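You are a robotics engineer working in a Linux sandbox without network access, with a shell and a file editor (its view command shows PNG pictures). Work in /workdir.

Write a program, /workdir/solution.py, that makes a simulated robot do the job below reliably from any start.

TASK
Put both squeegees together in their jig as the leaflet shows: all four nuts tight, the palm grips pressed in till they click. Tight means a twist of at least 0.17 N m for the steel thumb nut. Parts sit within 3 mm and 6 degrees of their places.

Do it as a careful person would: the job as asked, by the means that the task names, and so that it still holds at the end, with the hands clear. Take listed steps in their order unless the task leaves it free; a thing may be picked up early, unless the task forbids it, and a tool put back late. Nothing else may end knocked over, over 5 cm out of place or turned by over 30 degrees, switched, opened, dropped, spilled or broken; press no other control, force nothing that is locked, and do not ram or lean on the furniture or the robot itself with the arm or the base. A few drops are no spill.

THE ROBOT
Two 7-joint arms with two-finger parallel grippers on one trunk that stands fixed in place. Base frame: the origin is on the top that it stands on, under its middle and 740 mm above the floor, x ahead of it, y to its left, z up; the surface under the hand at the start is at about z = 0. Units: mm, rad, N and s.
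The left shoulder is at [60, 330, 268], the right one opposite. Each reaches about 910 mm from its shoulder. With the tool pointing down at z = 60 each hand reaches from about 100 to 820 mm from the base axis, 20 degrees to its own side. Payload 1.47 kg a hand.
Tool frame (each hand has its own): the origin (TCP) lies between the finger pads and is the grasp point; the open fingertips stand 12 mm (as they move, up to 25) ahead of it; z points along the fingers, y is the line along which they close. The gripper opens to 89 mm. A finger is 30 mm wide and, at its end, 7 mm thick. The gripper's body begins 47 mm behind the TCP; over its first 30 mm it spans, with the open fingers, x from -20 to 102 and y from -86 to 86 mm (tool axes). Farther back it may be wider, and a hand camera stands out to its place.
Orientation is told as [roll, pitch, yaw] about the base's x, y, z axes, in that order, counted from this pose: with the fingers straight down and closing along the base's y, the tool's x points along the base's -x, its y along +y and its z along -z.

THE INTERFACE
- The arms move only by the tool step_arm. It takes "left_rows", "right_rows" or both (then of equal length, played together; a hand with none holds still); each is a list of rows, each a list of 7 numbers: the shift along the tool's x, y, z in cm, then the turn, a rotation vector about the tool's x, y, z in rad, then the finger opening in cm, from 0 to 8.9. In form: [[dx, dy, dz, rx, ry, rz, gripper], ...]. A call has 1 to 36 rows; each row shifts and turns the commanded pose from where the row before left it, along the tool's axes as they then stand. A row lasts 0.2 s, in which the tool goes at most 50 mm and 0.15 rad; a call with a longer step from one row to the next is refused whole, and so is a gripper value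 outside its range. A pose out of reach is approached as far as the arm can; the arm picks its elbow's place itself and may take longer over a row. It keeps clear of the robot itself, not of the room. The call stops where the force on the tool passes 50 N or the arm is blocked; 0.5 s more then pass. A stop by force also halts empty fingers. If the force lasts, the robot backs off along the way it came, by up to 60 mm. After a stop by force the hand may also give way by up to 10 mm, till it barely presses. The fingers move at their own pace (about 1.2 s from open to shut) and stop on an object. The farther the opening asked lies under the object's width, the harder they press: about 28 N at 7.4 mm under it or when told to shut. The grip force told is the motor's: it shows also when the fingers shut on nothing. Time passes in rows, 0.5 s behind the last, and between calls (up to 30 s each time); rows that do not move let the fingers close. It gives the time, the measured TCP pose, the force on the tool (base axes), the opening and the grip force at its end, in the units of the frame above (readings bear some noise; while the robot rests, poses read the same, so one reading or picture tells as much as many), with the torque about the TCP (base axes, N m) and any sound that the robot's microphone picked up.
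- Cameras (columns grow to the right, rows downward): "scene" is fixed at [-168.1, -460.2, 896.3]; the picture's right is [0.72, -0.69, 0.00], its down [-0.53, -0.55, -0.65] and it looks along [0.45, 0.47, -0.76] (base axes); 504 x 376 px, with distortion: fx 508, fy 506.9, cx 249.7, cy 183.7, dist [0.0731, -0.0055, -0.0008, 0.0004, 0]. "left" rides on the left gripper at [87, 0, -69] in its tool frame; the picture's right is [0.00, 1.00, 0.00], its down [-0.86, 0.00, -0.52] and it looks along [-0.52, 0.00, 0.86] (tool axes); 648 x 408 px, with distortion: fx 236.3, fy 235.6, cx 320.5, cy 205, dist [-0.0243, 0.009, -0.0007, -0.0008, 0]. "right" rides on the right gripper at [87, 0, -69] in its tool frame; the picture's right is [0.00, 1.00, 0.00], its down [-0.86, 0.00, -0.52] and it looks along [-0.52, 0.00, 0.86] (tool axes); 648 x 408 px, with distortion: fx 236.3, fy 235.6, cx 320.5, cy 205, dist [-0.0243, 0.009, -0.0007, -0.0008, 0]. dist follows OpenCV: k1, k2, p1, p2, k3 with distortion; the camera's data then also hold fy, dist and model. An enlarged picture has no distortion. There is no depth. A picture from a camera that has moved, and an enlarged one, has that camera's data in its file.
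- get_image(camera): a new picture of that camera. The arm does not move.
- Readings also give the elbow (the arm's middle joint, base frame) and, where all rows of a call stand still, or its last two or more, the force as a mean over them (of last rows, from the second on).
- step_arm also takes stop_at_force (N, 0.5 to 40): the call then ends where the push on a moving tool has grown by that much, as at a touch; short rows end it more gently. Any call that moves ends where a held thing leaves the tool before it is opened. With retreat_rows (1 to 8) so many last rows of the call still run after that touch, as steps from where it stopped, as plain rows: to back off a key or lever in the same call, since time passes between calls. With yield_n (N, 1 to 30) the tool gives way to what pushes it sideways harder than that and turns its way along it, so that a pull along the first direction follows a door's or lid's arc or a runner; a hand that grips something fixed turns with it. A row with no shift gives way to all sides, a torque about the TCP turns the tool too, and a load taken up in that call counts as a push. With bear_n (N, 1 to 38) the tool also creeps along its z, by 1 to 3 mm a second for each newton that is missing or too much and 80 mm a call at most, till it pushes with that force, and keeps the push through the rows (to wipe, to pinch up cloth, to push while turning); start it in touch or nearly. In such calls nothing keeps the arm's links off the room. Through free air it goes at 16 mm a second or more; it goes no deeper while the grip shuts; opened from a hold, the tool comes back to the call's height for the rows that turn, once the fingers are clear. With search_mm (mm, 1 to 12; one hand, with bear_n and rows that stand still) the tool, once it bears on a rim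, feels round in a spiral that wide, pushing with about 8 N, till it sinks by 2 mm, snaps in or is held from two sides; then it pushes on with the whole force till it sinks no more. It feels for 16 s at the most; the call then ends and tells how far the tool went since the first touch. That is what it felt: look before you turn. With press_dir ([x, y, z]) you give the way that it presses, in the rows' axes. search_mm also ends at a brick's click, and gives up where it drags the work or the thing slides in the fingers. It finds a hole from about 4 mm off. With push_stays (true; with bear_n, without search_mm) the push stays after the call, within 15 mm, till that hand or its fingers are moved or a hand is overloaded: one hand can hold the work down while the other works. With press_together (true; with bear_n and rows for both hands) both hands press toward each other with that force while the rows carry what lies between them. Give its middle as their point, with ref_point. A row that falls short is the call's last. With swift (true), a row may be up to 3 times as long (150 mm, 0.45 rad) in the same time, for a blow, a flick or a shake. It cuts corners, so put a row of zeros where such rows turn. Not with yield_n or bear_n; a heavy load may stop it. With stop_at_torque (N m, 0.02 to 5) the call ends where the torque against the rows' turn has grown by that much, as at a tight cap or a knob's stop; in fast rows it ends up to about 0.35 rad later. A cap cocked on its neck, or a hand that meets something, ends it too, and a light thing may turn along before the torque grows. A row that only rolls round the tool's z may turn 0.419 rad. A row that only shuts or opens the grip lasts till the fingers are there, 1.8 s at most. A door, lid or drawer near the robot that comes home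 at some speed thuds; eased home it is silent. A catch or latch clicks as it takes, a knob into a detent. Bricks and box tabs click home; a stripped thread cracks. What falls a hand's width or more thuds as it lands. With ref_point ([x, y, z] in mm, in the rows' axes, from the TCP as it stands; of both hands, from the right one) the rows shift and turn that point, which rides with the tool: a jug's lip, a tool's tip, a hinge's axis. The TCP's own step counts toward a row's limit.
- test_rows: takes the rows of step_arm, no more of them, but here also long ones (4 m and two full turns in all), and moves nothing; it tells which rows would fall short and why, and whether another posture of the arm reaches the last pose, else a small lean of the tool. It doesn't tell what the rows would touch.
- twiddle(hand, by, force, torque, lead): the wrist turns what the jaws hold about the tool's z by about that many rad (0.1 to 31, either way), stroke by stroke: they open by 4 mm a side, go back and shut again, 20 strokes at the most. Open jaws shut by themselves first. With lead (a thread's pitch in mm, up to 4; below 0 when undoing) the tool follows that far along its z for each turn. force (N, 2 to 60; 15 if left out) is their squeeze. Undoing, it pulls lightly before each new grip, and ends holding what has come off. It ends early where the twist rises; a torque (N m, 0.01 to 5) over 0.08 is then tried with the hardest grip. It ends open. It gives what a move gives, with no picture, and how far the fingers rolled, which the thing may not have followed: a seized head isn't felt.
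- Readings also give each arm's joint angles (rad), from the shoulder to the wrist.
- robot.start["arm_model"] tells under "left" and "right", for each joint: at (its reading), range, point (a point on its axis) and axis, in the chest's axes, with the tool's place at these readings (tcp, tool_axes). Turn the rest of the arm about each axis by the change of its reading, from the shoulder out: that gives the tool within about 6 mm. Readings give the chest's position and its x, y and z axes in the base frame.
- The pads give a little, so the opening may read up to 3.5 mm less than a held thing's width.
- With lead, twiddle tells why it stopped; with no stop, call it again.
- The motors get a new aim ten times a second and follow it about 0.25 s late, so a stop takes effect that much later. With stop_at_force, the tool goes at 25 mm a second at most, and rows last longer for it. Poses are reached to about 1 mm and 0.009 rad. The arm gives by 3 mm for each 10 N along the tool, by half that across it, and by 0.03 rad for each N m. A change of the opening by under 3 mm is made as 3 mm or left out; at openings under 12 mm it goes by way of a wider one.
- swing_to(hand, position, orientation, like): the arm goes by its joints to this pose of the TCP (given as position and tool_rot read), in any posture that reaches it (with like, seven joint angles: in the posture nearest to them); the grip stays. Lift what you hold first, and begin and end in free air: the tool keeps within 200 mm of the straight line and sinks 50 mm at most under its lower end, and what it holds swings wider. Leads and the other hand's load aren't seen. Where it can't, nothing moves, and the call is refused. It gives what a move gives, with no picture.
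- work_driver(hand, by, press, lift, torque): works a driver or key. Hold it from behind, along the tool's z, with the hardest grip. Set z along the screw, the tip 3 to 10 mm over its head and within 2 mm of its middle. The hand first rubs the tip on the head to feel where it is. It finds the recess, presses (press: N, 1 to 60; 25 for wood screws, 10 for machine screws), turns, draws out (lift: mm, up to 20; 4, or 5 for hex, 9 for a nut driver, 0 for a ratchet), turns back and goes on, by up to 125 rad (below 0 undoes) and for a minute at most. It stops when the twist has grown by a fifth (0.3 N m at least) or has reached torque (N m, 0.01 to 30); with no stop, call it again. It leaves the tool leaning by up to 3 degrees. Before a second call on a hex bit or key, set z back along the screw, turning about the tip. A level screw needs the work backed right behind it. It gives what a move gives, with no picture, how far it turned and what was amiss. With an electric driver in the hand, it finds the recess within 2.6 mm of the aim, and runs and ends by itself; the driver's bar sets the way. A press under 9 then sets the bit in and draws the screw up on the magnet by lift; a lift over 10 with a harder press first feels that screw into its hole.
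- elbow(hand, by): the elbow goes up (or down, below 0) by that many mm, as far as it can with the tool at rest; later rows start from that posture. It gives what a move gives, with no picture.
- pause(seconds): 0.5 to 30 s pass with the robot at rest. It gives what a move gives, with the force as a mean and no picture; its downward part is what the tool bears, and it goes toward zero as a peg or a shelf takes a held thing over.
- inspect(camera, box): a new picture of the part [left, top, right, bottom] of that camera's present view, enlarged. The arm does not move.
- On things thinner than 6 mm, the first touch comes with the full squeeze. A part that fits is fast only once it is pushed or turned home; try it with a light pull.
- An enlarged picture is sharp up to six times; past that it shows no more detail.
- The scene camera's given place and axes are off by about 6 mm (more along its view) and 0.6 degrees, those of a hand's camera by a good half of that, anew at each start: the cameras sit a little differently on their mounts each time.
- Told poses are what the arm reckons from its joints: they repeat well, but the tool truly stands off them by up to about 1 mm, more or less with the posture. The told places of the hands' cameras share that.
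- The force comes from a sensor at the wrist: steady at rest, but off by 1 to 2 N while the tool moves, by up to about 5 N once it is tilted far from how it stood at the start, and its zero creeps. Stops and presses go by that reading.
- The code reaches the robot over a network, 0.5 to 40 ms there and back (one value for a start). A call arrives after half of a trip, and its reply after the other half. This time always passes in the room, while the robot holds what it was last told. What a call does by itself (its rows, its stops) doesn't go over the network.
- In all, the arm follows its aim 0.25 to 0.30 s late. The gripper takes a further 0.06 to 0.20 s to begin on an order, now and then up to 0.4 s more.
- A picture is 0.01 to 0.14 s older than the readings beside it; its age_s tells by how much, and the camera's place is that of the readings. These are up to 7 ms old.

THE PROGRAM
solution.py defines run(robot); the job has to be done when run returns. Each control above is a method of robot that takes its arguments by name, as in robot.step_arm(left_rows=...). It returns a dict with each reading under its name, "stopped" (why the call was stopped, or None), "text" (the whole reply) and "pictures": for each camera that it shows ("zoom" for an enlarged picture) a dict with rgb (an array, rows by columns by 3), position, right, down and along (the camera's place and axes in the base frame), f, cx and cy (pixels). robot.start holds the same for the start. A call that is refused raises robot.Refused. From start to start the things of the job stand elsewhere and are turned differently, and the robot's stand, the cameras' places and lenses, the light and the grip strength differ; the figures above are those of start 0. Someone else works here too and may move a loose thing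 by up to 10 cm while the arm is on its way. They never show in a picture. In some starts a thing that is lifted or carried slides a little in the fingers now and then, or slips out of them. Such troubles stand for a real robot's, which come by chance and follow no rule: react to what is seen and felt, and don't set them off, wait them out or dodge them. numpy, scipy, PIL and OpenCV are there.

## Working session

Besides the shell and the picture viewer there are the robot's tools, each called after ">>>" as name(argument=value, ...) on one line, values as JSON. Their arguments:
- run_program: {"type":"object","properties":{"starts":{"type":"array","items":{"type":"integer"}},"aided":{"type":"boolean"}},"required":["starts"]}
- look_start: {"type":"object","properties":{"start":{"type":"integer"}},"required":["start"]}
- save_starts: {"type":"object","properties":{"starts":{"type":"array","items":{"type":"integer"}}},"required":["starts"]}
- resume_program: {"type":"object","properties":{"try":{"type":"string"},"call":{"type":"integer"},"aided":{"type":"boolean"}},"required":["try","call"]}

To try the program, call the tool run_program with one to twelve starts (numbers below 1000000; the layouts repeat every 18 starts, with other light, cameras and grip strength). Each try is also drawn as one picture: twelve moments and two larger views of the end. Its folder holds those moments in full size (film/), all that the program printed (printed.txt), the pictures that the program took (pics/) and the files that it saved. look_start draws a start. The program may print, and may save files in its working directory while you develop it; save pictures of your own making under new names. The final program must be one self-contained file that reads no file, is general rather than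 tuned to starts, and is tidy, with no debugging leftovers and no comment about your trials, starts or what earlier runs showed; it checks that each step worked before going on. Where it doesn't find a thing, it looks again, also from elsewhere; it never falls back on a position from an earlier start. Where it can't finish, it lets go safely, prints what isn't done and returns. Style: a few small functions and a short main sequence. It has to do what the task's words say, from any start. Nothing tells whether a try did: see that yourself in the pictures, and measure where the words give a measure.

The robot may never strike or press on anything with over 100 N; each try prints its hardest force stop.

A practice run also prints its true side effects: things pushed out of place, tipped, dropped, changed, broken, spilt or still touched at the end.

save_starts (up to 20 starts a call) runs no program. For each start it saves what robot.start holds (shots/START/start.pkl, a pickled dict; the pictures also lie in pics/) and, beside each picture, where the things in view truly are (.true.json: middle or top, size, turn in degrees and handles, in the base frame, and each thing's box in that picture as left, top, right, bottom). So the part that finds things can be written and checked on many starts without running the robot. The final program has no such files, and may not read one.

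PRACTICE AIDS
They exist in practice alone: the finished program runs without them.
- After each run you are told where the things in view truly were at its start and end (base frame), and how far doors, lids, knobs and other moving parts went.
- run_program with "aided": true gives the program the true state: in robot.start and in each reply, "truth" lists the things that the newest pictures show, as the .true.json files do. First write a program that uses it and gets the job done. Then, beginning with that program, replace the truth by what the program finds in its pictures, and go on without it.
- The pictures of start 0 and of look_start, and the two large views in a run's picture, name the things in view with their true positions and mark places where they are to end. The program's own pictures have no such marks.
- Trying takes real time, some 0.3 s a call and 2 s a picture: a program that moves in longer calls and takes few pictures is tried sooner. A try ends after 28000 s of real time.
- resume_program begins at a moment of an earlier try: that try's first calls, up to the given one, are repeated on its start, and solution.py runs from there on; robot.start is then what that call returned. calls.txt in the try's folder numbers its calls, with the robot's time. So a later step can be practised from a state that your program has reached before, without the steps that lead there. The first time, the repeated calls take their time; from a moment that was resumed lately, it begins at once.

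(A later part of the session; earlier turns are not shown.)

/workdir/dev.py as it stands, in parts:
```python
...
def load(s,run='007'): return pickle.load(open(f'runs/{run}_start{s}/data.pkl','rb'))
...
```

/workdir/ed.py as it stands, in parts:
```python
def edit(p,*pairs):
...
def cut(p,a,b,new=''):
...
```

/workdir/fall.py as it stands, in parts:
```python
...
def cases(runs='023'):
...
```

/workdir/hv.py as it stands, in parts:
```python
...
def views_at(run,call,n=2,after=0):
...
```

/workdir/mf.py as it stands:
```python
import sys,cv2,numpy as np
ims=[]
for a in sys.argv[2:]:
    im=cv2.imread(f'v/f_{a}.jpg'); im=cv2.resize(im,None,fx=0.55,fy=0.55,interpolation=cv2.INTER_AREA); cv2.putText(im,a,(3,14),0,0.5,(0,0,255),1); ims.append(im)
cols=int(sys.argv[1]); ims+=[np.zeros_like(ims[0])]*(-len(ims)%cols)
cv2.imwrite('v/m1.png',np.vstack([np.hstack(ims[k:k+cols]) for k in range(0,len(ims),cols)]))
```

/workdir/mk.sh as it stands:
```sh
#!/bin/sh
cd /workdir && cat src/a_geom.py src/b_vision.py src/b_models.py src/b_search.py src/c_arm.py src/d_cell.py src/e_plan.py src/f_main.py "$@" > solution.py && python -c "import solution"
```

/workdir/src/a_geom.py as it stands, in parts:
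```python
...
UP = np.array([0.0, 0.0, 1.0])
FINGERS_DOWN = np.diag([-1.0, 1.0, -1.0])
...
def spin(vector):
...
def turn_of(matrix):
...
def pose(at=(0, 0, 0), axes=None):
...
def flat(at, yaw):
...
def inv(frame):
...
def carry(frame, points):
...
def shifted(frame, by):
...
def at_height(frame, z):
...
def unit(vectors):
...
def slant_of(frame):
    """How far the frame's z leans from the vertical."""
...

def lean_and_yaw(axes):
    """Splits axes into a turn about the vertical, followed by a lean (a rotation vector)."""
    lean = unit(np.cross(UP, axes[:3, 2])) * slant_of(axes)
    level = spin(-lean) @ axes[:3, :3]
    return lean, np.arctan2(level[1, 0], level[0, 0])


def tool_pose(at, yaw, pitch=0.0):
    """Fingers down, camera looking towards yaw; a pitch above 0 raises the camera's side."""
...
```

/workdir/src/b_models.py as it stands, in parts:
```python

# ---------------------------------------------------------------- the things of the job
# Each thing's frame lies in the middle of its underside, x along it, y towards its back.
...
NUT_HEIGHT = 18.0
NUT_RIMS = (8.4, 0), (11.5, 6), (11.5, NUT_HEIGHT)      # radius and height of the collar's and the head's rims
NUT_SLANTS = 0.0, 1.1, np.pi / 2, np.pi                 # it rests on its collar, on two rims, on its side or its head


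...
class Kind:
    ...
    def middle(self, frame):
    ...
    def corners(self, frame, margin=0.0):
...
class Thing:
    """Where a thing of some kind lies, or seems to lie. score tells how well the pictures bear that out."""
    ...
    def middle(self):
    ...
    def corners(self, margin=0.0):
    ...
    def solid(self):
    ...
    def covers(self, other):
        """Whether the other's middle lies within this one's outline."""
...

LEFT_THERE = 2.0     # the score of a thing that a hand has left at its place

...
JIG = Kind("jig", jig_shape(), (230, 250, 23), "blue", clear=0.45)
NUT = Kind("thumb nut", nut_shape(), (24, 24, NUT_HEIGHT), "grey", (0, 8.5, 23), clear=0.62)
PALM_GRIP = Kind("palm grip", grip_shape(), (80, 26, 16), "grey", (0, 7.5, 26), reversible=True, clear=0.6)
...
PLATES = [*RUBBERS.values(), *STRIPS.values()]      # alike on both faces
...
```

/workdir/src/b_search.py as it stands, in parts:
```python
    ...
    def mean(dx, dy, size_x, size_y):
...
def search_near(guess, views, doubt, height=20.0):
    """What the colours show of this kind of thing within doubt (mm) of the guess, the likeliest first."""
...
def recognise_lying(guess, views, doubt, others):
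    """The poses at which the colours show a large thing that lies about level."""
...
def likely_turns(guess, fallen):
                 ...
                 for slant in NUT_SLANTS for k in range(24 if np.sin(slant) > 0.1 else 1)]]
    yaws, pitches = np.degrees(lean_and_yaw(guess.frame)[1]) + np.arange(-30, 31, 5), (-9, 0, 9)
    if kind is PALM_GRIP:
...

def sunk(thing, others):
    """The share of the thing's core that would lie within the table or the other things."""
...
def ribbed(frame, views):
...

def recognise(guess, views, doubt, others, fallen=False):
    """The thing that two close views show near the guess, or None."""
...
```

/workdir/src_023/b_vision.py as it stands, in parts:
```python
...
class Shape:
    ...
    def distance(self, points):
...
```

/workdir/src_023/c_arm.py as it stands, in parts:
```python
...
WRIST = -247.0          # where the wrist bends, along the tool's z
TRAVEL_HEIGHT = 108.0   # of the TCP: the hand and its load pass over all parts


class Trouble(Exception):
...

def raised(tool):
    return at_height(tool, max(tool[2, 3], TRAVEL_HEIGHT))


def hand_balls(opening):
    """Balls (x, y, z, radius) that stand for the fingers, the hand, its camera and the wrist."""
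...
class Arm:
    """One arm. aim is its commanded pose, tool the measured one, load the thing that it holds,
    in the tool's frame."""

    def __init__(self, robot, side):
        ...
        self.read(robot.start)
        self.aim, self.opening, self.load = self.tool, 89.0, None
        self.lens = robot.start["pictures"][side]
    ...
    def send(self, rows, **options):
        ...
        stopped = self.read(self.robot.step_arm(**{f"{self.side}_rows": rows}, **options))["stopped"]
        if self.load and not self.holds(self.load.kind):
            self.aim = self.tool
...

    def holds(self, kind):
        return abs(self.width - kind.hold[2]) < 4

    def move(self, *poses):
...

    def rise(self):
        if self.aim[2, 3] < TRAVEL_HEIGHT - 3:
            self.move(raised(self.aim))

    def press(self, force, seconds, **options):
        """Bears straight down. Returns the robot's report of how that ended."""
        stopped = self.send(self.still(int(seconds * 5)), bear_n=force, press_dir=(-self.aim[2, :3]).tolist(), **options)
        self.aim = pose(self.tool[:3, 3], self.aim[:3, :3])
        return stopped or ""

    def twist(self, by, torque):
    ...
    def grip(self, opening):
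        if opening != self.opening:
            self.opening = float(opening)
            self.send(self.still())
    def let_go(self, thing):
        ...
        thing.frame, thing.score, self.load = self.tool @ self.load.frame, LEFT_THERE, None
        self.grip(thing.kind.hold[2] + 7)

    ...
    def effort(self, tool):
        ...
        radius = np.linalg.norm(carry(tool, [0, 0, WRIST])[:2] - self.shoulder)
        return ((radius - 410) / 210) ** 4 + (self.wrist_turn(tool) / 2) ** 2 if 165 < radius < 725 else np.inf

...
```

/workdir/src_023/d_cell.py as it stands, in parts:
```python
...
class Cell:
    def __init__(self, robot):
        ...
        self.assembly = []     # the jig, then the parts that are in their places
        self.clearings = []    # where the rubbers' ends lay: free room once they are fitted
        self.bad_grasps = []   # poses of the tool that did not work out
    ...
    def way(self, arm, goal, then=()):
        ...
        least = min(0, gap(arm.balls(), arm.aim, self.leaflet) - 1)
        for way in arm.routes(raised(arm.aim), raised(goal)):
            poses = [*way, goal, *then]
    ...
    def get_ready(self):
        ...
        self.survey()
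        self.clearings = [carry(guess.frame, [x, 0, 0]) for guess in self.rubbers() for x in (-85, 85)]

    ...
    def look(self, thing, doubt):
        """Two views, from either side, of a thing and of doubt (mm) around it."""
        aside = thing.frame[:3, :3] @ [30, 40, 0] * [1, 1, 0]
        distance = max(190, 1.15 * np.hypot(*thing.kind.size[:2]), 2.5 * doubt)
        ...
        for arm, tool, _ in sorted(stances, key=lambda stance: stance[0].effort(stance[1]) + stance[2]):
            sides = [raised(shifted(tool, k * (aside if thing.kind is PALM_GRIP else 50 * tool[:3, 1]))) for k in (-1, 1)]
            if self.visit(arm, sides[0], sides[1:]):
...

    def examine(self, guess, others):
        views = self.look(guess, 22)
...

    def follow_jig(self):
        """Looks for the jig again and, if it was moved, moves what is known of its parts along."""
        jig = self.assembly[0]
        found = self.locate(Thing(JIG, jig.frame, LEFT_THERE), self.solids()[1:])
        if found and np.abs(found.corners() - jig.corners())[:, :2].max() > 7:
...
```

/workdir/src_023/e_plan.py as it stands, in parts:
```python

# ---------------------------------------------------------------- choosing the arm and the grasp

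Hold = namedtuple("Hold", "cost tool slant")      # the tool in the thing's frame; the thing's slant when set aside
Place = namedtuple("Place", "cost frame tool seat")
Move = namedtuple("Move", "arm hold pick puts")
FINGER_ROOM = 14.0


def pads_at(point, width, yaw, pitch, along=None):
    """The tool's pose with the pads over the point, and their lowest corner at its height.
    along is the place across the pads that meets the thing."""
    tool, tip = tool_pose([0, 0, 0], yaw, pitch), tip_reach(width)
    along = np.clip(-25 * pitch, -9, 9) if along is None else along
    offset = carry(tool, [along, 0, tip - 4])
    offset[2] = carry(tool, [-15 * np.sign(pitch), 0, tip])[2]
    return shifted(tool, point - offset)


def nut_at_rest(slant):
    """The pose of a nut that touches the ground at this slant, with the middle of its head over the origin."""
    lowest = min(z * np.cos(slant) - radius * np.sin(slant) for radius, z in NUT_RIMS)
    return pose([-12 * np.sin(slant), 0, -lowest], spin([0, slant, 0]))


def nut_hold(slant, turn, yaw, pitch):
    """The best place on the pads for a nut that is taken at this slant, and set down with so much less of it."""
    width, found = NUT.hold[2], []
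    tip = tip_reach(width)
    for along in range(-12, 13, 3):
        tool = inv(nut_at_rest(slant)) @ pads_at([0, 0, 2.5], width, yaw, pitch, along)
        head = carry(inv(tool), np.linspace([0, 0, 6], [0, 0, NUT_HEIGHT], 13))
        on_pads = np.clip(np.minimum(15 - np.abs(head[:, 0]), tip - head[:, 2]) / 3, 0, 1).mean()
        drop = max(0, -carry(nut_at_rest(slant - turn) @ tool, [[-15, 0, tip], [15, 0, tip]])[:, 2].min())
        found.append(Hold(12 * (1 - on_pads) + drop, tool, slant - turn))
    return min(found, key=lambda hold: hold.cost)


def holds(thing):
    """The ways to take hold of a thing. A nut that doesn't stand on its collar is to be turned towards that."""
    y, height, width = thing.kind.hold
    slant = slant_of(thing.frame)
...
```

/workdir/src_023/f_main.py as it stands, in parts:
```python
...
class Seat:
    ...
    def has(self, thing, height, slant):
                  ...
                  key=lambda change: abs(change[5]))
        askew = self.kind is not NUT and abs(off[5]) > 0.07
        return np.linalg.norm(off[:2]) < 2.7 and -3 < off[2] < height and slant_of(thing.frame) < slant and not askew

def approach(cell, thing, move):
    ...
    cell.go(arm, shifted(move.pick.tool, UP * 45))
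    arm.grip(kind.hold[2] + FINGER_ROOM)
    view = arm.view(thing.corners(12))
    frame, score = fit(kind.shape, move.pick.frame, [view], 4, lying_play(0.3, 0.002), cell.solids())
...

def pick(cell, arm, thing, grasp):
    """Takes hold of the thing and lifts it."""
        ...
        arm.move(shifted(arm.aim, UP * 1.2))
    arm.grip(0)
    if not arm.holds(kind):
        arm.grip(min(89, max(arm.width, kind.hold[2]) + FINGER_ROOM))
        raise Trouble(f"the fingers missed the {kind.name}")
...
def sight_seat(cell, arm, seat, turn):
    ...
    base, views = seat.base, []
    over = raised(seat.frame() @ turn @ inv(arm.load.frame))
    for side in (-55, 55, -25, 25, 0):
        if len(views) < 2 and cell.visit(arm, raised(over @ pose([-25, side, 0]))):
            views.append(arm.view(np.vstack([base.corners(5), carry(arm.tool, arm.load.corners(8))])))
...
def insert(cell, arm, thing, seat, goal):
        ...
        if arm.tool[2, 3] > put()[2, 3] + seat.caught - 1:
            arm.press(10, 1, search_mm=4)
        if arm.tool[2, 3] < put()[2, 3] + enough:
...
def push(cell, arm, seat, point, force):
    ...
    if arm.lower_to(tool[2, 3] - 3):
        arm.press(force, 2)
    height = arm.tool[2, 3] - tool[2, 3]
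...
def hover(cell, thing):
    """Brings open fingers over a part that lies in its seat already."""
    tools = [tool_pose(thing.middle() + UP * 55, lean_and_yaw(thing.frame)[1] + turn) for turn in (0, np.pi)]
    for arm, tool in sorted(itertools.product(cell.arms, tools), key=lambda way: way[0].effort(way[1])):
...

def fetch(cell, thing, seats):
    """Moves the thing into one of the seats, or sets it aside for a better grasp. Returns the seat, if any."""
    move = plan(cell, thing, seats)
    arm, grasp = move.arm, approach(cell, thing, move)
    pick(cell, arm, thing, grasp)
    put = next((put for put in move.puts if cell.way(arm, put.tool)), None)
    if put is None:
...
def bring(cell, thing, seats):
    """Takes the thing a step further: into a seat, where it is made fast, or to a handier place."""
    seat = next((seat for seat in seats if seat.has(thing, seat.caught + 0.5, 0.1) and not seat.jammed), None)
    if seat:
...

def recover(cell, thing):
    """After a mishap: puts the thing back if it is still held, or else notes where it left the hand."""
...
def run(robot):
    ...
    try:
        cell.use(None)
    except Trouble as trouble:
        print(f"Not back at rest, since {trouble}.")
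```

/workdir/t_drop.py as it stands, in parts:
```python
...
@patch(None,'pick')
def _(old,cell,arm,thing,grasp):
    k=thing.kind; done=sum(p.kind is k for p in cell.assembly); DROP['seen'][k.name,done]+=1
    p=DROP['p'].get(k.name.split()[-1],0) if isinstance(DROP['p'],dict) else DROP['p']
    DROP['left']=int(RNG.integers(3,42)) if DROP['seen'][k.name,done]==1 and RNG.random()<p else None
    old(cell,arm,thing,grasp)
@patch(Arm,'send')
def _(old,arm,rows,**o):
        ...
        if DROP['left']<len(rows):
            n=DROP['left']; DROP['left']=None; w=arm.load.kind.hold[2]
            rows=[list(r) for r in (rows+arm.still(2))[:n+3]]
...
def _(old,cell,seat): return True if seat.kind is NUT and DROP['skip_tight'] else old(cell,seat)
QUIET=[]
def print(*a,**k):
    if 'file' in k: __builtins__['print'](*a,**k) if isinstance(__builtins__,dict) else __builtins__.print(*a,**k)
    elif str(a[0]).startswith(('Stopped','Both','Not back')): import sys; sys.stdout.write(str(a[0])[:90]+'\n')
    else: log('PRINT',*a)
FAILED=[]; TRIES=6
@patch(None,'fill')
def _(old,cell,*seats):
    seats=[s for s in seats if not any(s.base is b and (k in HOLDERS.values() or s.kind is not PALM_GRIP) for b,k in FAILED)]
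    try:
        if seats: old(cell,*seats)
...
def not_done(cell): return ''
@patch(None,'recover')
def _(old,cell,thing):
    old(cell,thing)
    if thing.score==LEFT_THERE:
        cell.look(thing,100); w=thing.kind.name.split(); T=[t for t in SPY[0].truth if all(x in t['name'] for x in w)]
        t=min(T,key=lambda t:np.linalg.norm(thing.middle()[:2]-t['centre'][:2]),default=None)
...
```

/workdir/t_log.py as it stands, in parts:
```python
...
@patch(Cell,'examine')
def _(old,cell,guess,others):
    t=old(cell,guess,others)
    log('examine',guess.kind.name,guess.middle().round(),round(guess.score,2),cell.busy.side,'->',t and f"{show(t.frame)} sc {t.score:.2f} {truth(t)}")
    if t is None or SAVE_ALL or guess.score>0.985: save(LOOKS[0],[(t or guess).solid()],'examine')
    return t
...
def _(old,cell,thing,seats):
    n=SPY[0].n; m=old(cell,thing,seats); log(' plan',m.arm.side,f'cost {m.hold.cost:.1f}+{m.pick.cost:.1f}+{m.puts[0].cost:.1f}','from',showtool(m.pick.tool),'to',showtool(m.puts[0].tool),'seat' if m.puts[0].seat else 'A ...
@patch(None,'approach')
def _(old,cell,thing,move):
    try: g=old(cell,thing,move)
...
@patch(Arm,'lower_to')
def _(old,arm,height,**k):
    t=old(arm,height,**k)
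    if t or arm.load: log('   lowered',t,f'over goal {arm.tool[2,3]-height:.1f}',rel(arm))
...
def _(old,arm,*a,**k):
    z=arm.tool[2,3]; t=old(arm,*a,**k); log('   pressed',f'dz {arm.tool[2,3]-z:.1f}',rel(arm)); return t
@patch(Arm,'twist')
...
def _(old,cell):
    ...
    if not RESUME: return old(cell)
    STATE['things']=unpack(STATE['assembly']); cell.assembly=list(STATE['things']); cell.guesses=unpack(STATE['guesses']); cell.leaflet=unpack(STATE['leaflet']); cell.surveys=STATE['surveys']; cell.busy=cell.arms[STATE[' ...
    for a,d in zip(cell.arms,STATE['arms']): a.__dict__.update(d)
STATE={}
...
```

```bash
cd /workdir && cat > f4.py <<'E'
from fall import *
import sys
C={f"{c['run'][9:]}_{c['close']}":c for c in cases()}
for a in sys.argv[1:]:
    c=C[a]; tr=c['truth']; g=c['guess']; vs=views_at(c['run'],c['close']); others=[t.solid() for t in c['assembly']]
    g=Thing(g.kind,shifted(g.frame,np.r_[tr['centre'][:2]-g.middle()[:2]+[7,-9],0]),LEFT_THERE)
    print(a,tr['yaw'])
    for r in recognise_by_edges(g,vs,22,others,True): print('  ',(r.middle()-tr['centre']).round(1),show(r.frame).split(']',1)[1],round(r.score,2),round(sunk(r,others),2),g.kind is PALM_GRIP and round(ribbed(r.frame,vs),2))
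E
python f4.py 0_788 17_1086 1_157; python mf.py 2 0_788 1_157 8_372 17_1086
```

```text
0_788 -90.0
   [-0.  -0.3  0.9]  yaw -89.85 lean [-0. -0.] 0.83 0.0 0
   [-0.  -0.3  0.9]  yaw -89.86 lean [-0. -0.] 0.83 0.0 0
   [-0.  -0.3  0.9]  yaw -89.86 lean [-0. -0.] 0.83 0.0 0
   [-0.2 -2.4  6.9]  yaw 90.20 lean [-166.51   -0.59] 0.43 0.0 0
   [ 0.6 -4.2 16. ]  yaw -50.09 lean [-38.72 126.97] 0.38 0.0 0
   [ 0.4 -1.5  6.5]  yaw -103.19 lean [ -10.8  -129.62] 0.46 0.0 0
   [ 3.8 -0.6 -7.7]  yaw 91.03 lean [ -1.82 101.48] 0.59 0.0 0
   [ 7.2 -8.1  2.1]  yaw -90.01 lean [-0.  0.] 0.2 0.0 0
17_1086 -179.0
   [ 13.7 -27.8  -0.7]  yaw -179.21 lean [-0.  0.] 0.47 0.25 0
   [ 13.7 -27.8  -0.7]  yaw -179.16 lean [-0.  0.] 0.46 0.25 0
   [ 13.7 -27.8  -0.7]  yaw -179.04 lean [-0.  0.] 0.46 0.22 0
   [ 13.8 -27.8  -0.7]  yaw 0.75 lean [ 0. -0.] 0.45 0.25 0
   [ 2.8  0.9 20.3]  yaw -179.82 lean [122.54   0.39] 0.57 0.0 0
   [-12.1 -27.3  11.2]  yaw -178.58 lean [-128.04   -3.17] 0.62 0.0 0
   [ 14.1 -28.4  15.9]  yaw 1.60 lean [84.56  2.37] 0.64 0.0 0
   [  7.  -9. -34.]  yaw 0.71 lean [ 0. -0.] -0.48 1.0 0
1_157 -90.0
   [ 2.9 -0.3  7.3]  yaw -90.29 lean [0. 0.] 0.76 0.0 False
   [1.8 0.9 4.3]  yaw -89.36 lean [-2.67 -0.03] 0.8 0.0 False
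   [ 2.8 -0.6  6.7]  yaw -90.37 lean [0. 0.] 0.78 0.0 False
   [1.5 0.6 3.1]  yaw -90.76 lean [1.01 2.62] 0.81 0.0 False
   [1.7 0.6 3.9]  yaw -91.05 lean [1.61 2.31] 0.79 0.0 False
   [ 2.  -1.1  6.7]  yaw -90.39 lean [ -0.29 -42.11] 0.63 0.0 False
   [ 11.4   0.5 -19.6]  yaw -85.37 lean [   2.51 -106.81] 0.44 0.42 False
   [3.9 0.3 1.7]  yaw 89.45 lean [7.32 5.17] 0.5 0.03 False
   [ -4.1  -3.6 -16.6]  yaw 89.46 lean [ 0.13 13.8 ] 0.15 0.67 False
   [4.4 0.2 2.8]  yaw 86.18 lean [7.21 3.96] 0.44 0.0 False
   [ -3.3  -1.2 -14.4]  yaw 89.01 lean [ 2.02 11.31] 0.14 0.72 False
   [28.7 -2.1  3.4]  yaw 89.27 lean [-0.28 56.53] 0.36 0.33 False
   [13.2 -3.7 27.4]  yaw 88.47 lean [  1.86 -57.61] 0.37 0.0 False
   [11.1  2.5 34.4]  yaw 98.32 lean [ -0.91 -67.05] 0.51 0.0 False
   [ 5.5 -8.2 -7.9]  yaw -90.17 lean [0. 0.] 0.33 0.06 False
```

View /workdir/v/m1.png

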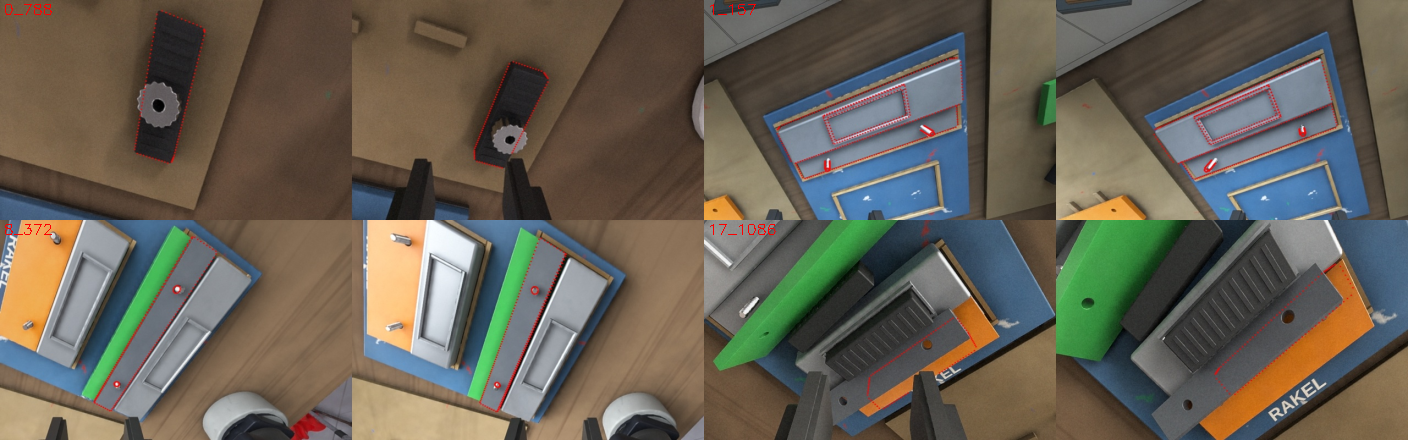

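```bash
cd /workdir && export OMP_NUM_THREADS=1 OPENBLAS_NUM_THREADS=1; time python f1.py wide nut; time timeout 500 python f1.py wide grip
```

```text
XX 0_545 thumb nut t90 z20 best 0.65 d[-104.   32.    5.] t63 good 0.00 bad 0.65 36s
   0_671 thumb nut t0 z57 best 0.58 d[ 0. -0. -0.] t0 good 0.58 bad 0.34 40s
XX 10_605 thumb nut t64 z12 best 0.82 d[-51.  21.  -4.] t0 good 0.00 bad 0.82 38s
   15_722 thumb nut t0 z17 best 0.72 d[ 1. -1.  2.] t0 good 0.72 bad 0.54 37s
XX 16_781 thumb nut t180 z17 best 0.63 d[ 0. -1. -2.] t0 good 0.00 bad 0.60 34s
   3_625 thumb nut t0 z17 best 0.87 d[0. 0. 0.] t0 good 0.87 bad 0.79 36s
   4_788 thumb nut t0 z27 best 0.59 d[0. 1. 0.] t0 good 0.59 bad 0.47 36s
XX 4_872 thumb nut t180 z17 best 0.64 d[-1.  0. -5.] t0 good 0.63 bad 0.31 31s
   8_545 thumb nut t90 z20 best 0.66 d[ 2. -1.  3.] t90 good 0.66 bad 0.59 34s
   8_717 thumb nut t180 z17 best 0.71 d[ 0. -1. -0.] t180 good 0.71 bad 0.47 38s
10 of 14 scores [0.58 0.59 0.66 0.71 0.72 0.79 0.82 0.83 0.87 1.  ] bad [0.54 0.59 0.6  0.61 0.62 0.65 0.79 0.82]  36s
Still running in the background as job /tmp/bash_jobs.1000/7b7116b2baac (pid 7774).
real	3m55.596s
user	5m40.161s
sys	1m41.363s
```

```bash
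cd /workdir && cat /tmp/bash_jobs.1000/7b7116b2baac/stdout | tail -12; python - <<'E'
from ed import *
edit('src/a_geom.py',('''def lean_and_yaw(axes):''','''def heading(frame):
    """Where the frame's x points, seen from above."""
    return np.arctan2(frame[1, 0], frame[0, 0])


def lean_and_yaw(axes):'''),
("""    level = spin(-lean) @ axes[:3, :3]
    return lean, np.arctan2(level[1, 0], level[0, 0])""","""    return lean, heading(spin(-lean) @ axes[:3, :3])"""))
edit('src/b_search.py',("np.degrees(lean_and_yaw(guess.frame)[1]) + np.arange","np.degrees(heading(guess.frame)) + np.arange"))
cut('src/b_search.py','def recognise(','',new='''def recognise(guess, views, doubt, others, fallen):
    """The thing that two close views show near the guess, or None. If fallen, it may lie at any height and tilt."""
    found = (recognise_by_edges(guess, views, doubt, others, fallen) if guess.kind.small or fallen
             else recognise_lying(guess, views, doubt, others))
    return max((thing for thing in found if thing.score > guess.kind.clear), key=lambda thing: thing.score, default=None)
''')
edit('src/b_models.py',
("""NUT_RIMS = (8.4, 0), (11.5, 6), (11.5, NUT_HEIGHT)      # radius and height of the collar's and the head's rims
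NUT_SLANTS = 0.0, 1.1, np.pi / 2, np.pi                 # it rests on its collar, on two rims, on its side or its head
""","""NUT_SLANTS = 0.0, 1.1, np.pi / 2, np.pi     # it rests on its collar, on two rims, on its side or on its head
"""))
edit('src/c_arm.py',
('''def raised(tool):
    return at_height(tool, max(tool[2, 3], TRAVEL_HEIGHT))


''',''),
("""TRAVEL_HEIGHT = 108.0   # of the TCP: the hand and its load pass over all parts
""","""TRAVEL_HEIGHT = 108.0   # of the TCP
FREE_HEIGHT = 72.0      # above which there are no parts
"""),
('''    """One arm. aim is its commanded pose, tool the measured one, load the thing that it holds,
    in the tool's frame."""''','''    """One arm. aim is its commanded pose, tool the measured one, load the thing that it holds,
    in the tool's frame, and hold the way in which it took that."""'''),
("self.aim, self.opening, self.load = self.tool, 89.0, None","self.aim, self.opening, self.load, self.hold = self.tool, 89.0, None, None"),
("not self.holds(self.load.kind):","not self.holds():"),
('''    def holds(self, kind):
        return abs(self.width - kind.hold[2]) < 4
''','''    def holds(self):
        return (4 if self.hold.rough else self.hold.width - 4) < self.width < self.hold.width + 4 + 4 * self.hold.rough
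'''),
('''    def rise(self):
        if self.aim[2, 3] < TRAVEL_HEIGHT - 3:
            self.move(raised(self.aim))

    def press(self, force, seconds, **options):
        """Bears straight down. Returns the robot's report of how that ended."""
        stopped = self.send(self.still(int(seconds * 5)), bear_n=force, press_dir=(-self.aim[2, :3]).tolist(), **options)
        self.aim = pose(self.tool[:3, 3], self.aim[:3, :3])
        return stopped or ""
''','''    def raised(self, tool):
        """This pose, lifted till the hand and its load pass over all parts."""
        lowest = carry(tool, self.load.corners(25 * self.hold.rough))[:, 2].min() if self.load else np.inf
        return shifted(tool, UP * max(0, TRAVEL_HEIGHT - tool[2, 3], FREE_HEIGHT - lowest))

    def rise(self):
        if self.raised(self.aim)[2, 3] > self.aim[2, 3] + 3:
            self.move(self.raised(self.aim))

    def press(self, force, rows, **options):
        """Bears straight down through the rows."""
        self.send(rows, bear_n=force, press_dir=(-self.aim[2, :3]).tolist(), **options)
        self.aim = pose(self.tool[:3, 3], self.aim[:3, :3])
'''),
("self.grip(thing.kind.hold[2] + 7)","self.grip(self.hold.width + 7 + 10 * self.hold.rough)"),
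("""        if opening != self.opening:
            self.opening = float(opening)""","""        if min(opening, 89) != self.opening:
            self.opening = float(min(opening, 89))"""),
("""        return ((radius - 410) / 210) ** 4 + (self.wrist_turn(tool) / 2) ** 2 if 165 < radius < 725 else np.inf""",
"""        strain = ((radius - 410) / 210) ** 4 + (max(0, 250 - radius) / 30) ** 2
        return strain + (self.wrist_turn(tool) / 2) ** 2 if 165 < radius < 725 else np.inf"""))
edit('src/d_cell.py',
("arm.routes(raised(arm.aim), raised(goal))","arm.routes(arm.raised(arm.aim), arm.raised(goal))"),
("# where the rubbers' ends lay: free room once they are fitted","# where the rubbers lay: free room once they are taken"),
("[carry(guess.frame, [x, 0, 0]) for guess in self.rubbers() for x in (-85, 85)]","[guess.frame for guess in self.rubbers()]"),
("aside = thing.frame[:3, :3] @ [30, 40, 0] * [1, 1, 0]","aside = spin(UP * heading(thing.frame)) @ [30, 40, 0]"),
("sides = [raised(shifted(tool, k * (aside if thing.kind is PALM_GRIP else 50 * tool[:3, 1]))) for k in (-1, 1)]",
 "sides = [arm.raised(shifted(tool, k * (50 * tool[:3, 1] if thing.kind in (NUT, JIG) else aside))) for k in (-1, 1)]"))
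cut('src/d_cell.py','    def examine','    def follow_jig',new='''    def examine(self, guess, others, fallen):
        views = self.look(guess, 22)
        return recognise(guess, views, 22, others, fallen) if views else None

    def locate(self, guess, others, fallen):
        """The thing that was guessed at, where it seemed to lie or some way from there, or None."""
        thing = self.examine(guess, others, fallen)
        views = self.look(guess, 130) if thing is None and guess.score > 0.7 else []
        near = [rough for rough in search_near(guess, views, 130)
                if not any(part.covers(rough) for part in self.assembly[1:] if part.kind.colour == rough.kind.colour)][:2]
        if views and fallen and guess.score >= HANDLED:
            best = max(recognise_by_edges(guess, views, 108, others, fallen), key=lambda rough: rough.score)
            near.insert(0, Thing(best.kind, best.frame, HANDLED))
        return thing or next(filter(None, (self.examine(rough, others, fallen) for rough in near)), None)

    def find(self, kind, places=()):
        """A loose thing of this kind, seen from close by. If none shows on the table, the places are tried too."""
        for attempt in range(5):
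            try:
                if attempt:
                    self.survey()
                    self.guesses += [Thing(kind, frame, LEFT_THERE) for frame in places if attempt == 2]
                for guess in [guess for guess in self.likeliest(kind)[:5] if guess.score > 0.6 - 0.1 * attempt]:
                    fallen = kind is not JIG and (guess.score >= HANDLED or attempt > 2)
                    thing = self.locate(guess, self.solids(), fallen)
                    guess.score = min(guess.score, 0.71)
                    if thing:
                        self.guesses.remove(guess)
                        self.explain(thing)
                        return thing
            except Trouble as trouble:
                print(f"{trouble}: looking again")
        raise Trouble(f"no {kind.name} is to be seen")

''')
edit('src/d_cell.py',("self.solids()[1:])","self.solids()[1:], False)"))
edit('src/b_models.py',("LEFT_THERE = 2.0     # the score of a thing that a hand has left at its place","HANDLED, LEFT_THERE = 1.9, 2.0     # the scores of a thing that a hand has been at, or has left at its place"))
open('src/e_plan.py','w').write('''

# ---------------------------------------------------------------- choosing the arm and the grasp

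# tool is in the thing's frame, rest is the thing's pose when set aside. A rough hold lets it turn in the fingers.
Hold = namedtuple("Hold", "cost tool width rest rough", defaults=(np.eye(4), False))
Place = namedtuple("Place", "cost frame tool seat")
Move = namedtuple("Move", "arm hold opening pick puts")
# Of the things that can be turned over between the pads: the turn that brings y to the line of the fingers,
# their width along it, their corners across it (half breadth, height), and the heights at which the pads may bear.
Profile = namedtuple("Profile", "frame width corners bulk")
PROFILES = {NUT: Profile(np.eye(4), 23, ((8.4, 0), (11.5, 6), (11.5, NUT_HEIGHT)), (6, NUT_HEIGHT)),
            PALM_GRIP: Profile(flat([0, 0, 0], -np.pi / 2), 80, ((13, 0), (13, 16)), (2, 14))}
FINGER_ROOM = 14.0


def pads_at(point, width, yaw, pitch, along=None):
    """The tool's pose with the pads over the point, and their lowest corner at its height.
    along is the place across the pads that meets the thing."""
    tool, tip = tool_pose([0, 0, 0], yaw, pitch), tip_reach(width)
    along = np.clip(-25 * pitch, -9, 9) if along is None else along
    offset = carry(tool, [along, 0, tip - 4])
    offset[2] = carry(tool, [-15 * np.sign(pitch), 0, tip])[2]
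    return shifted(tool, point - offset)


def at_rest(profile, slant):
    """The pose in which the profile touches the ground at this slant, with its bulk over the origin."""
    lowest = min(z * np.cos(slant) - half * np.sin(slant) for half, z in profile.corners)
    return pose([-np.mean(profile.bulk) * np.sin(slant), 0, -lowest], spin([0, slant, 0]))


def turning_hold(profile, slant, turn, yaw, pitch):
    """The best place on the pads for a thing that is taken at this slant, and set down with so much less of it."""
    tip, rest, found = tip_reach(profile.width), at_rest(profile, slant - turn), []
    for along in range(-12, 13, 3):
        tool = inv(at_rest(profile, slant)) @ pads_at([0, 0, 2.5], profile.width, yaw, pitch, along)
        bulk = carry(inv(tool), np.outer(np.linspace(*profile.bulk, 13), UP))
        on_pads = np.clip(np.minimum(15 - np.abs(bulk[:, 0]), tip - bulk[:, 2]) / 3, 0, 1).mean()
        drop = max(0, -carry(rest @ tool, [[-15, 0, tip], [15, 0, tip]])[:, 2].min())
        found.append(Hold(12 * (1 - on_pads) + drop, profile.frame @ tool, profile.width, rest @ inv(profile.frame)))
    return min(found, key=lambda hold: hold.cost)


def small_holds(thing):
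    """The ways to take a small thing aside. One that isn't upright is to be turned towards that."""
    profile, slant = PROFILES[thing.kind], slant_of(thing.frame)
    if slant < 0.6:
        return [Hold(-5 * pitch, profile.frame @ pads_at([0, 0, 8 + 6 * pitch], profile.width, 0, pitch), profile.width)
                for pitch in (0, -0.3, -0.5, -0.7)]
    found = []
    for low, yaw, turn in itertools.product((0, -0.17, -0.35, -0.52, -0.7), (0, np.pi), (min(slant - 0.36, 1.2), 0)):
        hold = turning_hold(profile, slant, turn, yaw, low if yaw else low + turn)
        found.append(hold._replace(cost=hold.cost + 5 * low ** 2 + 5 * (low + turn) ** 2 + 30 * (turn == 0)))
    return found


def plate_holds(thing):
    """The ways to take a plate aside that leans or is hemmed in: by both its edges, or by the faces of the upper one."""
    (length, width, height), found = thing.kind.size, []
    outline = np.mgrid[0:0:1j, -width / 2:width / 2:49j, 0:height:2j].reshape(3, -1).T
    for roll in (0, 0.3, 0.55, 1.0, 1.3, np.pi / 2):
        for axes in spin([roll, 0, 0]), spin([-roll, 0, 0]):
            _, across, up = (outline @ axes).T
            pinch = roll > 0.8
            tips = up.max() - 0.4 * width if pinch else up.min() + 0.33 * height * np.cos(roll)
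            low, high = across[up > tips].min(), across[up > tips].max()
            rest = pose(UP * 24 * np.sin(roll), spin(turn_of(axes) * (0.6 * pinch / max(roll, 0.1) - 1)))
            for x, yaw in itertools.product((0, -0.25 * length, 0.25 * length, 18 - length / 2, length / 2 - 18), (0, np.pi)):
                tool = pose(axes=axes) @ pads_at([x, (low + high) / 2, tips], high - low, yaw, 0)
                lean = slant_of(thing.frame @ tool @ pose(axes=FINGERS_DOWN))
                cost = abs(x) / 25 + 2 * pinch + 4 * abs(np.sin(2 * roll)) + 6 * lean ** 2
                found += [Hold(cost, tool, high - low, rest, True)] * int(lean < 0.75)
    return found


def exact_holds(thing):
    """The ways to take a thing so that it can go straight into its seat."""
    y, height, width = thing.kind.hold
    places = [(0, 0, 0)] if thing.kind is NUT else itertools.product((0, -22, 22), (0, np.pi), (0, -0.35, 0.35))
    return [Hold(abs(x) / 20 + 10 * abs(pitch), pads_at([x, y, height], width, yaw, pitch), width)
            for x, yaw, pitch in places if slant_of(thing.frame) < 0.6]


def equals(kind, frame):
    """The poses that differ from this one only by a turn that the thing doesn't show."""
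    count = 12 if kind is NUT and abs(frame[2, 2]) > 0.85 else 2 if kind.reversible else 1
    return [frame @ flat([0, 0, 0], 2 * np.pi * k / count) for k in range(count)]


def shelves(cell, kind, rest):
    """The places at which a thing can be set aside in this pose, for a change of grasp."""
    spots = [frame @ pose([x, 0, 0]) for frame in cell.clearings for x in ((-85, 85) if kind.small else (0,))]
    free = [spot for spot in spots
            if all(np.linalg.norm(guess.middle() - spot[:3, 3]) > 55 for guess in cell.guesses if guess.score > 0.7)]
    return [(spot @ flat([0, 0, 0], turn) @ rest, 0, None)
            for spot in free for turn in np.radians(range(0, 360, 30 if kind.small else 180))]


def likeness(tool, other):
    """2 for nearly the same pose, 1 where it differs only by a turn about the fingers' length, else 0."""
    alike = np.linalg.norm(tool[:3, 3] - other[:3, 3]) < 12 and tool[:3, 2] @ other[:3, 2] > 0.99
    return alike * (1 + (tool[:3, 0] @ other[:3, 0] > 0.99))


def has_room(cell, balls, tool):
    over_table = carry(tool, balls[:, :3])[:, 2] - 1.1 * balls[:, 3]
    return over_table.min() > -1.5 and gap(balls, tool, cell.leaflet + cell.assembly) > 0.5


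def ranked(cell, arm, hold, opening, places):
    """The places (a pose, a height above it, and a seat) at which the hand has room with this hold, the best first."""
    balls, found = hand_balls(opening), []
    for frame, height, seat in places:
        tool = shifted(frame @ hold.tool, UP * height)
        cost = arm.effort(tool)
        if cost < np.inf and all(has_room(cell, balls, shifted(tool, UP * lift)) for lift in (0, 8, 16)):
            near = [guess for guess in cell.guesses if guess.score > 0.6
                    and np.linalg.norm(guess.middle() - tool[:3, 3]) < 250]
            cost += 0.5 * max(0, 10 - gap(balls, tool, near)) + 0.7 * max(0, 5 - gap(balls, tool, cell.assembly))
            cost += 0.2 * max(0, 15 - gap(balls, tool, cell.leaflet))
            cost += 4 * sum(likeness(tool, bad) for bad in cell.bad_grasps)
            found.append(Place(cost, frame, tool, seat))
    return sorted(found, key=lambda place: place.cost)


def best_move(cell, thing, choices, limit):
    """The easiest move of the thing that an arm can make, or None. choices gives for each hold
    the places to which it may go; limit is the most that the pick may cost."""
    options, sources = [], [(frame, 0, None) for frame in equals(thing.kind, thing.frame)]
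    for arm, (hold, places), room in itertools.product(cell.arms, choices, (FINGER_ROOM, 7)):
        opening = min(89, hold.width + room)
        picks = [pick for pick in ranked(cell, arm, hold, opening, sources) if pick.cost < limit]
        puts = ranked(cell, arm, hold, min(89, hold.width + FINGER_ROOM), places) if picks else []
        for pick in picks[:3] if puts else []:
            cost = hold.cost + pick.cost + puts[0].cost + 0.3 * (arm is not cell.busy) + 3 * (room < FINGER_ROOM)
            options.append((cost, Move(arm, hold, opening, pick, puts)))
    for _, move in sorted(options, key=lambda option: option[0]):
        if cell.way(move.arm, move.pick.tool) and any(cell.way(move.arm, put.tool) for put in move.puts[:6]):
            return move
    return None


def plan(cell, thing, seats):
    """A move that takes the thing to one of the seats, or else to a place where it lies handier, or None."""
    kind = thing.kind
    places = [(frame, seat.entry, seat) for seat in seats for frame in equals(kind, seat.frame())]
    direct = [(hold, places) for hold in exact_holds(thing)]
    aside = [(hold, shelves(cell, kind, hold.rest))
             for hold in (small_holds(thing) if kind.small else plate_holds(thing) if kind in PLATES else [])]
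    moves = (best_move(cell, thing, choices, limit) for limit in (7, 14) for choices in (direct, aside))
    return next(filter(None, moves), None)


def slides(cell, thing):
    """The shifts by which nothing blocks the thing, the ones that bring it most into the open first."""
    half = thing.kind.size / 2
    skin = carry(thing.frame, UP * half[2] + (thing.kind.shape.edges[::2, :3] - UP * half[2]) * (1 - 1.5 / half))
    fingers = [(hand_balls(hold.width + FINGER_ROOM), frame @ hold.tool) for frame in equals(thing.kind, thing.frame)
               for hold in exact_holds(thing)[::3] or (small_holds(thing) if thing.kind.small else [])[:4]]
    blocked = lambda shift: sum((part.kind.shape.distance(carry(inv(part.frame), skin + shift + UP)) == 0).sum()
                                for part in cell.leaflet + cell.assembly)
    outward, found = unit(thing.middle() - cell.assembly[0].middle()), []
    for angle in heading(thing.frame) + np.radians(range(0, 360, 15)):
        for length in range(3, 100, 3):
            shift = length * spin(UP * angle)[:, 0]
            if blocked(shift) > blocked(0) + 2:
                break
            if length % 15 == 0 and length > 15:
                room = max([min(8, gap(balls, shifted(tool, shift), cell.assembly)) for balls, tool in fingers], default=0)
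                found.append((room + 0.04 * shift @ outward - 0.05 * length, shift))
    return [shift for _, shift in sorted(found, key=lambda slide: -slide[0])]
''')
edit('src/f_main.py',
("    arm.grip(kind.hold[2] + FINGER_ROOM)\n    view","    arm.grip(move.opening)\n    view"),
("def pick(cell, arm, thing, grasp):","def pick(cell, arm, thing, hold, grasp):"),
("""    arm.grip(0)
    if not arm.holds(kind):
        arm.grip(min(89, max(arm.width, kind.hold[2]) + FINGER_ROOM))""","""    arm.hold = hold
    arm.grip(0)
    if not arm.holds():
        arm.grip(max(arm.width, hold.width) + 7)"""),
("over = raised(","over = arm.raised("),("cell.visit(arm, raised(over","cell.visit(arm, arm.raised(over"),
("arm.press(10, 1, search_mm=4)","arm.press(10, arm.still(5), search_mm=4)"),("arm.press(force, 2)","arm.press(force, arm.still(10))"),
("lean_and_yaw(thing.frame)[1] + turn)","heading(thing.frame) + turn)"),
('''def fetch(cell, thing, seats):
    """Moves the thing into one of the seats, or sets it aside for a better grasp. Returns the seat, if any."""
    move = plan(cell, thing, seats)
    arm, grasp = move.arm, approach(cell, thing, move)
    pick(cell, arm, thing, grasp)
''','''def drag(cell, thing):
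    """Slides a thing that the fingers don't get round into the open, with their tips on its top."""
    top = thing.middle() + UP * (np.min(thing.kind.size / 2 / (np.abs(thing.frame[2, :3]) + 1e-6)) + tip_reach(0))
    tools = [tool_pose(top, heading(thing.frame) + k * np.pi / 2) for k in range(4)]
    ways = sorted(itertools.product(cell.arms, tools), key=lambda way: way[0].effort(way[1]))
    for shift, (arm, tool) in itertools.product(slides(cell, thing), ways):
        if (all(has_room(cell, hand_balls(0), shifted(tool, shift * k / 5)) for k in range(6))
                and cell.visit(arm, shifted(tool, UP * 30), [tool, shifted(tool, shift)])):
            arm.grip(0)
            arm.lower_to(tool[2, 3] - 10)
            arm.press(8, arm.still(2) + arm.rows([shifted(arm.aim, shift)], 3, 1))
            thing.frame, thing.score = shifted(thing.frame, shift), LEFT_THERE
            return arm.rise()
    raise Trouble(f"no arm can take the {thing.kind.name} to its place")


def fetch(cell, thing, seats):
    """Moves the thing into one of the seats, or to where it can be grasped better. Returns the seat, if any."""
    move = plan(cell, thing, seats)
    if move is None:
        return drag(cell, thing)
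    arm, grasp = move.arm, approach(cell, thing, move)
    pick(cell, arm, thing, move.hold, grasp)
'''),
('''        askew = self.kind is not NUT and abs(off[5]) > 0.07
        return np.linalg.norm(off[:2]) < 2.7 and -3 < off[2] < height and slant_of(thing.frame) < slant and not askew''',
'''        askew = self.kind is not NUT and abs(off[5]) > 0.07
        return np.linalg.norm(off[:2]) < 2.7 and -3 < off[2] < height and slant_of(thing.frame) < slant and not askew'''),
("seat.has(thing, seat.caught + 0.5, 0.1)","seat.has(thing, seat.caught + 0.5, 0.2)"))
cut('src/f_main.py','def recover','# ------',new='''def tried(step, *arguments):
    """Takes the step, and tells whether it worked out."""
    try:
        step(*arguments)
    except Trouble as trouble:
        print(f"Trouble: {trouble}")
        return False
    return True


def recover(cell, thing):
    """After a mishap: puts the thing back if it is still held, or else notes where it left the hand."""
    arm, kind = cell.busy, thing.kind
    held = arm.load and arm.holds()
    if held and tried(arm.rise):
        tried(set_down, cell, arm, thing, thing.frame)
    if arm.load:
        if arm.holds():
            tried(arm.lower_to, 0, 3)
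        arm.let_go(thing)
        frames = [flat([*thing.frame[:2, 3], z], heading(thing.frame)) for z in range(8, 60, 3)]
        thing.frame = min(frames, key=lambda frame: sunk(Thing(kind, frame), cell.solids()))
    arm.rise()
    if held:
        cell.follow_jig()


def fill(cell, *seats):
    """Puts a part into each of these seats, which are all of one kind."""
    kind, tries, places = seats[0].kind, 0, []
    while seats:
        if tries == TRIES:
            raise Trouble(f"the {kind.name} could not be fitted")
        thing = cell.find(kind, places + [seat.frame() for seat in seats])
        if not tried(bring, cell, thing, seats):
            tried(recover, cell, thing)
        if any(seat.done for seat in seats):
            seats, tries, places = [seat for seat in seats if not seat.done], 0, []
            continue
        tries, places = tries + 1, [thing.frame]
        if tries % 4 == 0 and thing.score != LEFT_THERE:
            cell.guesses = []
        else:
            cell.guesses.append(Thing(kind, thing.frame, max(thing.score, HANDLED)))


''')
edit('src/f_main.py',('''    try:
        cell.use(None)
    except Trouble as trouble:
        print(f"Not back at rest, since {trouble}.")
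''','''    tried(cell.use, None)
'''))
edit('t_log.py',
("def _(old,cell,guess,others):\n    t=old(cell,guess,others)","def _(old,cell,guess,others,fallen):\n    t=old(cell,guess,others,fallen)"),
("guess.score>0.985: save","guess.score>1.5: save"),
("n=SPY[0].n; m=old(cell,thing,seats); log(' plan',m.arm.side,","n=SPY[0].n; m=old(cell,thing,seats)\n    if m is None: log(' plan None calls',SPY[0].n-n); return m\n    log(' plan',m.arm.side,f'open {m.opening:.0f}'+' ROUGH'*m.hold.rough,"),
("def _(old,cell,arm,thing,grasp):\n    old(cell,arm,thing,grasp); log","def _(old,cell,arm,thing,hold,grasp):\n    old(cell,arm,thing,hold,grasp); log"),
("z=arm.tool[2,3]; t=old(arm,*a,**k); log('   pressed',f'dz {arm.tool[2,3]-z:.1f}',rel(arm)); return t","z=arm.tool[:3,3]; t=old(arm,*a,**k); log('   pressed',f'by {arm.tool[:3,3]-z}',rel(arm)); return t"),
("def _(old,arm,height,**k):\n    t=old(arm,height,**k)","def _(old,arm,height,*a,**k):\n    t=old(arm,height,*a,**k)"),
("""@patch(None,'recover')
def _(old,cell,thing):
    log('TROUBLE',traceback.format_exc().strip().split('\\n')[-1].split('Trouble: ')[-1],'at',showtool(cell.busy.tool)); old(cell,thing)
""","""def print(*a,**k):
    import builtins
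    if 'file' in k: return builtins.print(*a,**k)
    t=str(a[0])
    if t.startswith('Trouble: '): log('TROUBLE',t[9:],'at',showtool(CELL_[0].busy.tool) if CELL_[0].busy else '')
    else: log('PRINT',t)
    if VERBOSE[0] or t.startswith(('Stopped','Both')): builtins.print(t[:110])
VERBOSE=[False]
"""),
("cell.clearings=STATE['clearings']","c=STATE['clearings']; cell.clearings=c if np.shape(c[0])==(4,4) else [flat((a+b)/2,np.arctan2(*(b-a)[1::-1])) for a,b in zip(c[::2],c[1::2])]"),
("cell.guesses=unpack(STATE['guesses']);","cell.guesses=unpack([(k,f,HANDLED if s==0.99 else s) for k,f,s in STATE['guesses']]);"))
edit('t_drop.py',("def _(old,cell,arm,thing,grasp):","def _(old,cell,arm,thing,hold,grasp):"),("    old(cell,arm,thing,grasp)","    old(cell,arm,thing,hold,grasp)"),
("w=arm.load.kind.hold[2]","w=arm.hold.width"),
("done=sum(p.kind is k for p in cell.assembly); DROP['seen'][k.name,done]+=1","done=sum(p.kind is k for p in cell.assembly); direct=not hold.rough and np.allclose(hold.rest,np.eye(4)); DROP['seen'][k.name,done]+=direct"),
("if DROP['seen'][k.name,done]==1 and RNG","if direct and DROP['seen'][k.name,done]<=DROP.get('n',1) and RNG"),("TRIES=6","TRIES=12"))
cut('t_drop.py','QUIET=[]','FAILED=[]')
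E
cat lint.py | head -30; ./mk.sh && python lint.py | grep -v "unused local"
```

```text
XX 0_545 thumb nut t90 z20 best 0.65 d[-104.   32.    5.] t63 good 0.00 bad 0.65 36s
   0_671 thumb nut t0 z57 best 0.58 d[ 0. -0. -0.] t0 good 0.58 bad 0.34 40s
XX 10_605 thumb nut t64 z12 best 0.82 d[-51.  21.  -4.] t0 good 0.00 bad 0.82 38s
   15_722 thumb nut t0 z17 best 0.72 d[ 1. -1.  2.] t0 good 0.72 bad 0.54 37s
XX 16_781 thumb nut t180 z17 best 0.63 d[ 0. -1. -2.] t0 good 0.00 bad 0.60 34s
   3_625 thumb nut t0 z17 best 0.87 d[0. 0. 0.] t0 good 0.87 bad 0.79 36s
   4_788 thumb nut t0 z27 best 0.59 d[0. 1. 0.] t0 good 0.59 bad 0.47 36s
XX 4_872 thumb nut t180 z17 best 0.64 d[-1.  0. -5.] t0 good 0.63 bad 0.31 31s
   8_545 thumb nut t90 z20 best 0.66 d[ 2. -1.  3.] t90 good 0.66 bad 0.59 34s
   8_717 thumb nut t180 z17 best 0.71 d[ 0. -1. -0.] t180 good 0.71 bad 0.47 38s
10 of 14 scores [0.58 0.59 0.66 0.71 0.72 0.79 0.82 0.83 0.87 1.  ] bad [0.54 0.59 0.6  0.61 0.62 0.65 0.79 0.82]  36s
import ast,builtins,sys,symtable
src=open('solution.py').read(); top=symtable.symtable(src,'s','exec')
defined={s.get_name() for s in top.get_symbols() if s.is_assigned() or s.is_imported() or s.is_namespace()}
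used=set()
def walk(t):
    for s in t.get_symbols():
        if s.is_global() and s.is_referenced() or t is top and s.is_referenced(): used.add(s.get_name())
        elif t is not top and t.get_type()=='function' and s.is_local() and not s.is_referenced() and not s.is_parameter() and s.get_name()!='_' and not any(s.get_name() in [x.get_name() for x in c.get_symbols()] for c in t.get_children()): print('unused local',t.get_name(),s.get_name())
    for c in t.get_children(): walk(c)
walk(top)
print('undefined',used-defined-set(dir(builtins)),'unused',defined-used-{'run'})
tree=ast.parse(src); attrs={n.attr for n in ast.walk(tree) if isinstance(n,ast.Attribute) and isinstance(n.ctx,ast.Load)}
print('unused methods',[f.name for c in tree.body if isinstance(c,ast.ClassDef) for f in c.body if isinstance(f,ast.FunctionDef) and f.name not in attrs and f.name!='__init__'])
print('long lines',[i+1 for i,l in enumerate(src.split('\n')) if len(l)>125],'lines',src.count('\n'))
undefined set() unused {'holder_shape', 'plate_shape'}
unused methods []
long lines [1135, 1252] lines 1649
```

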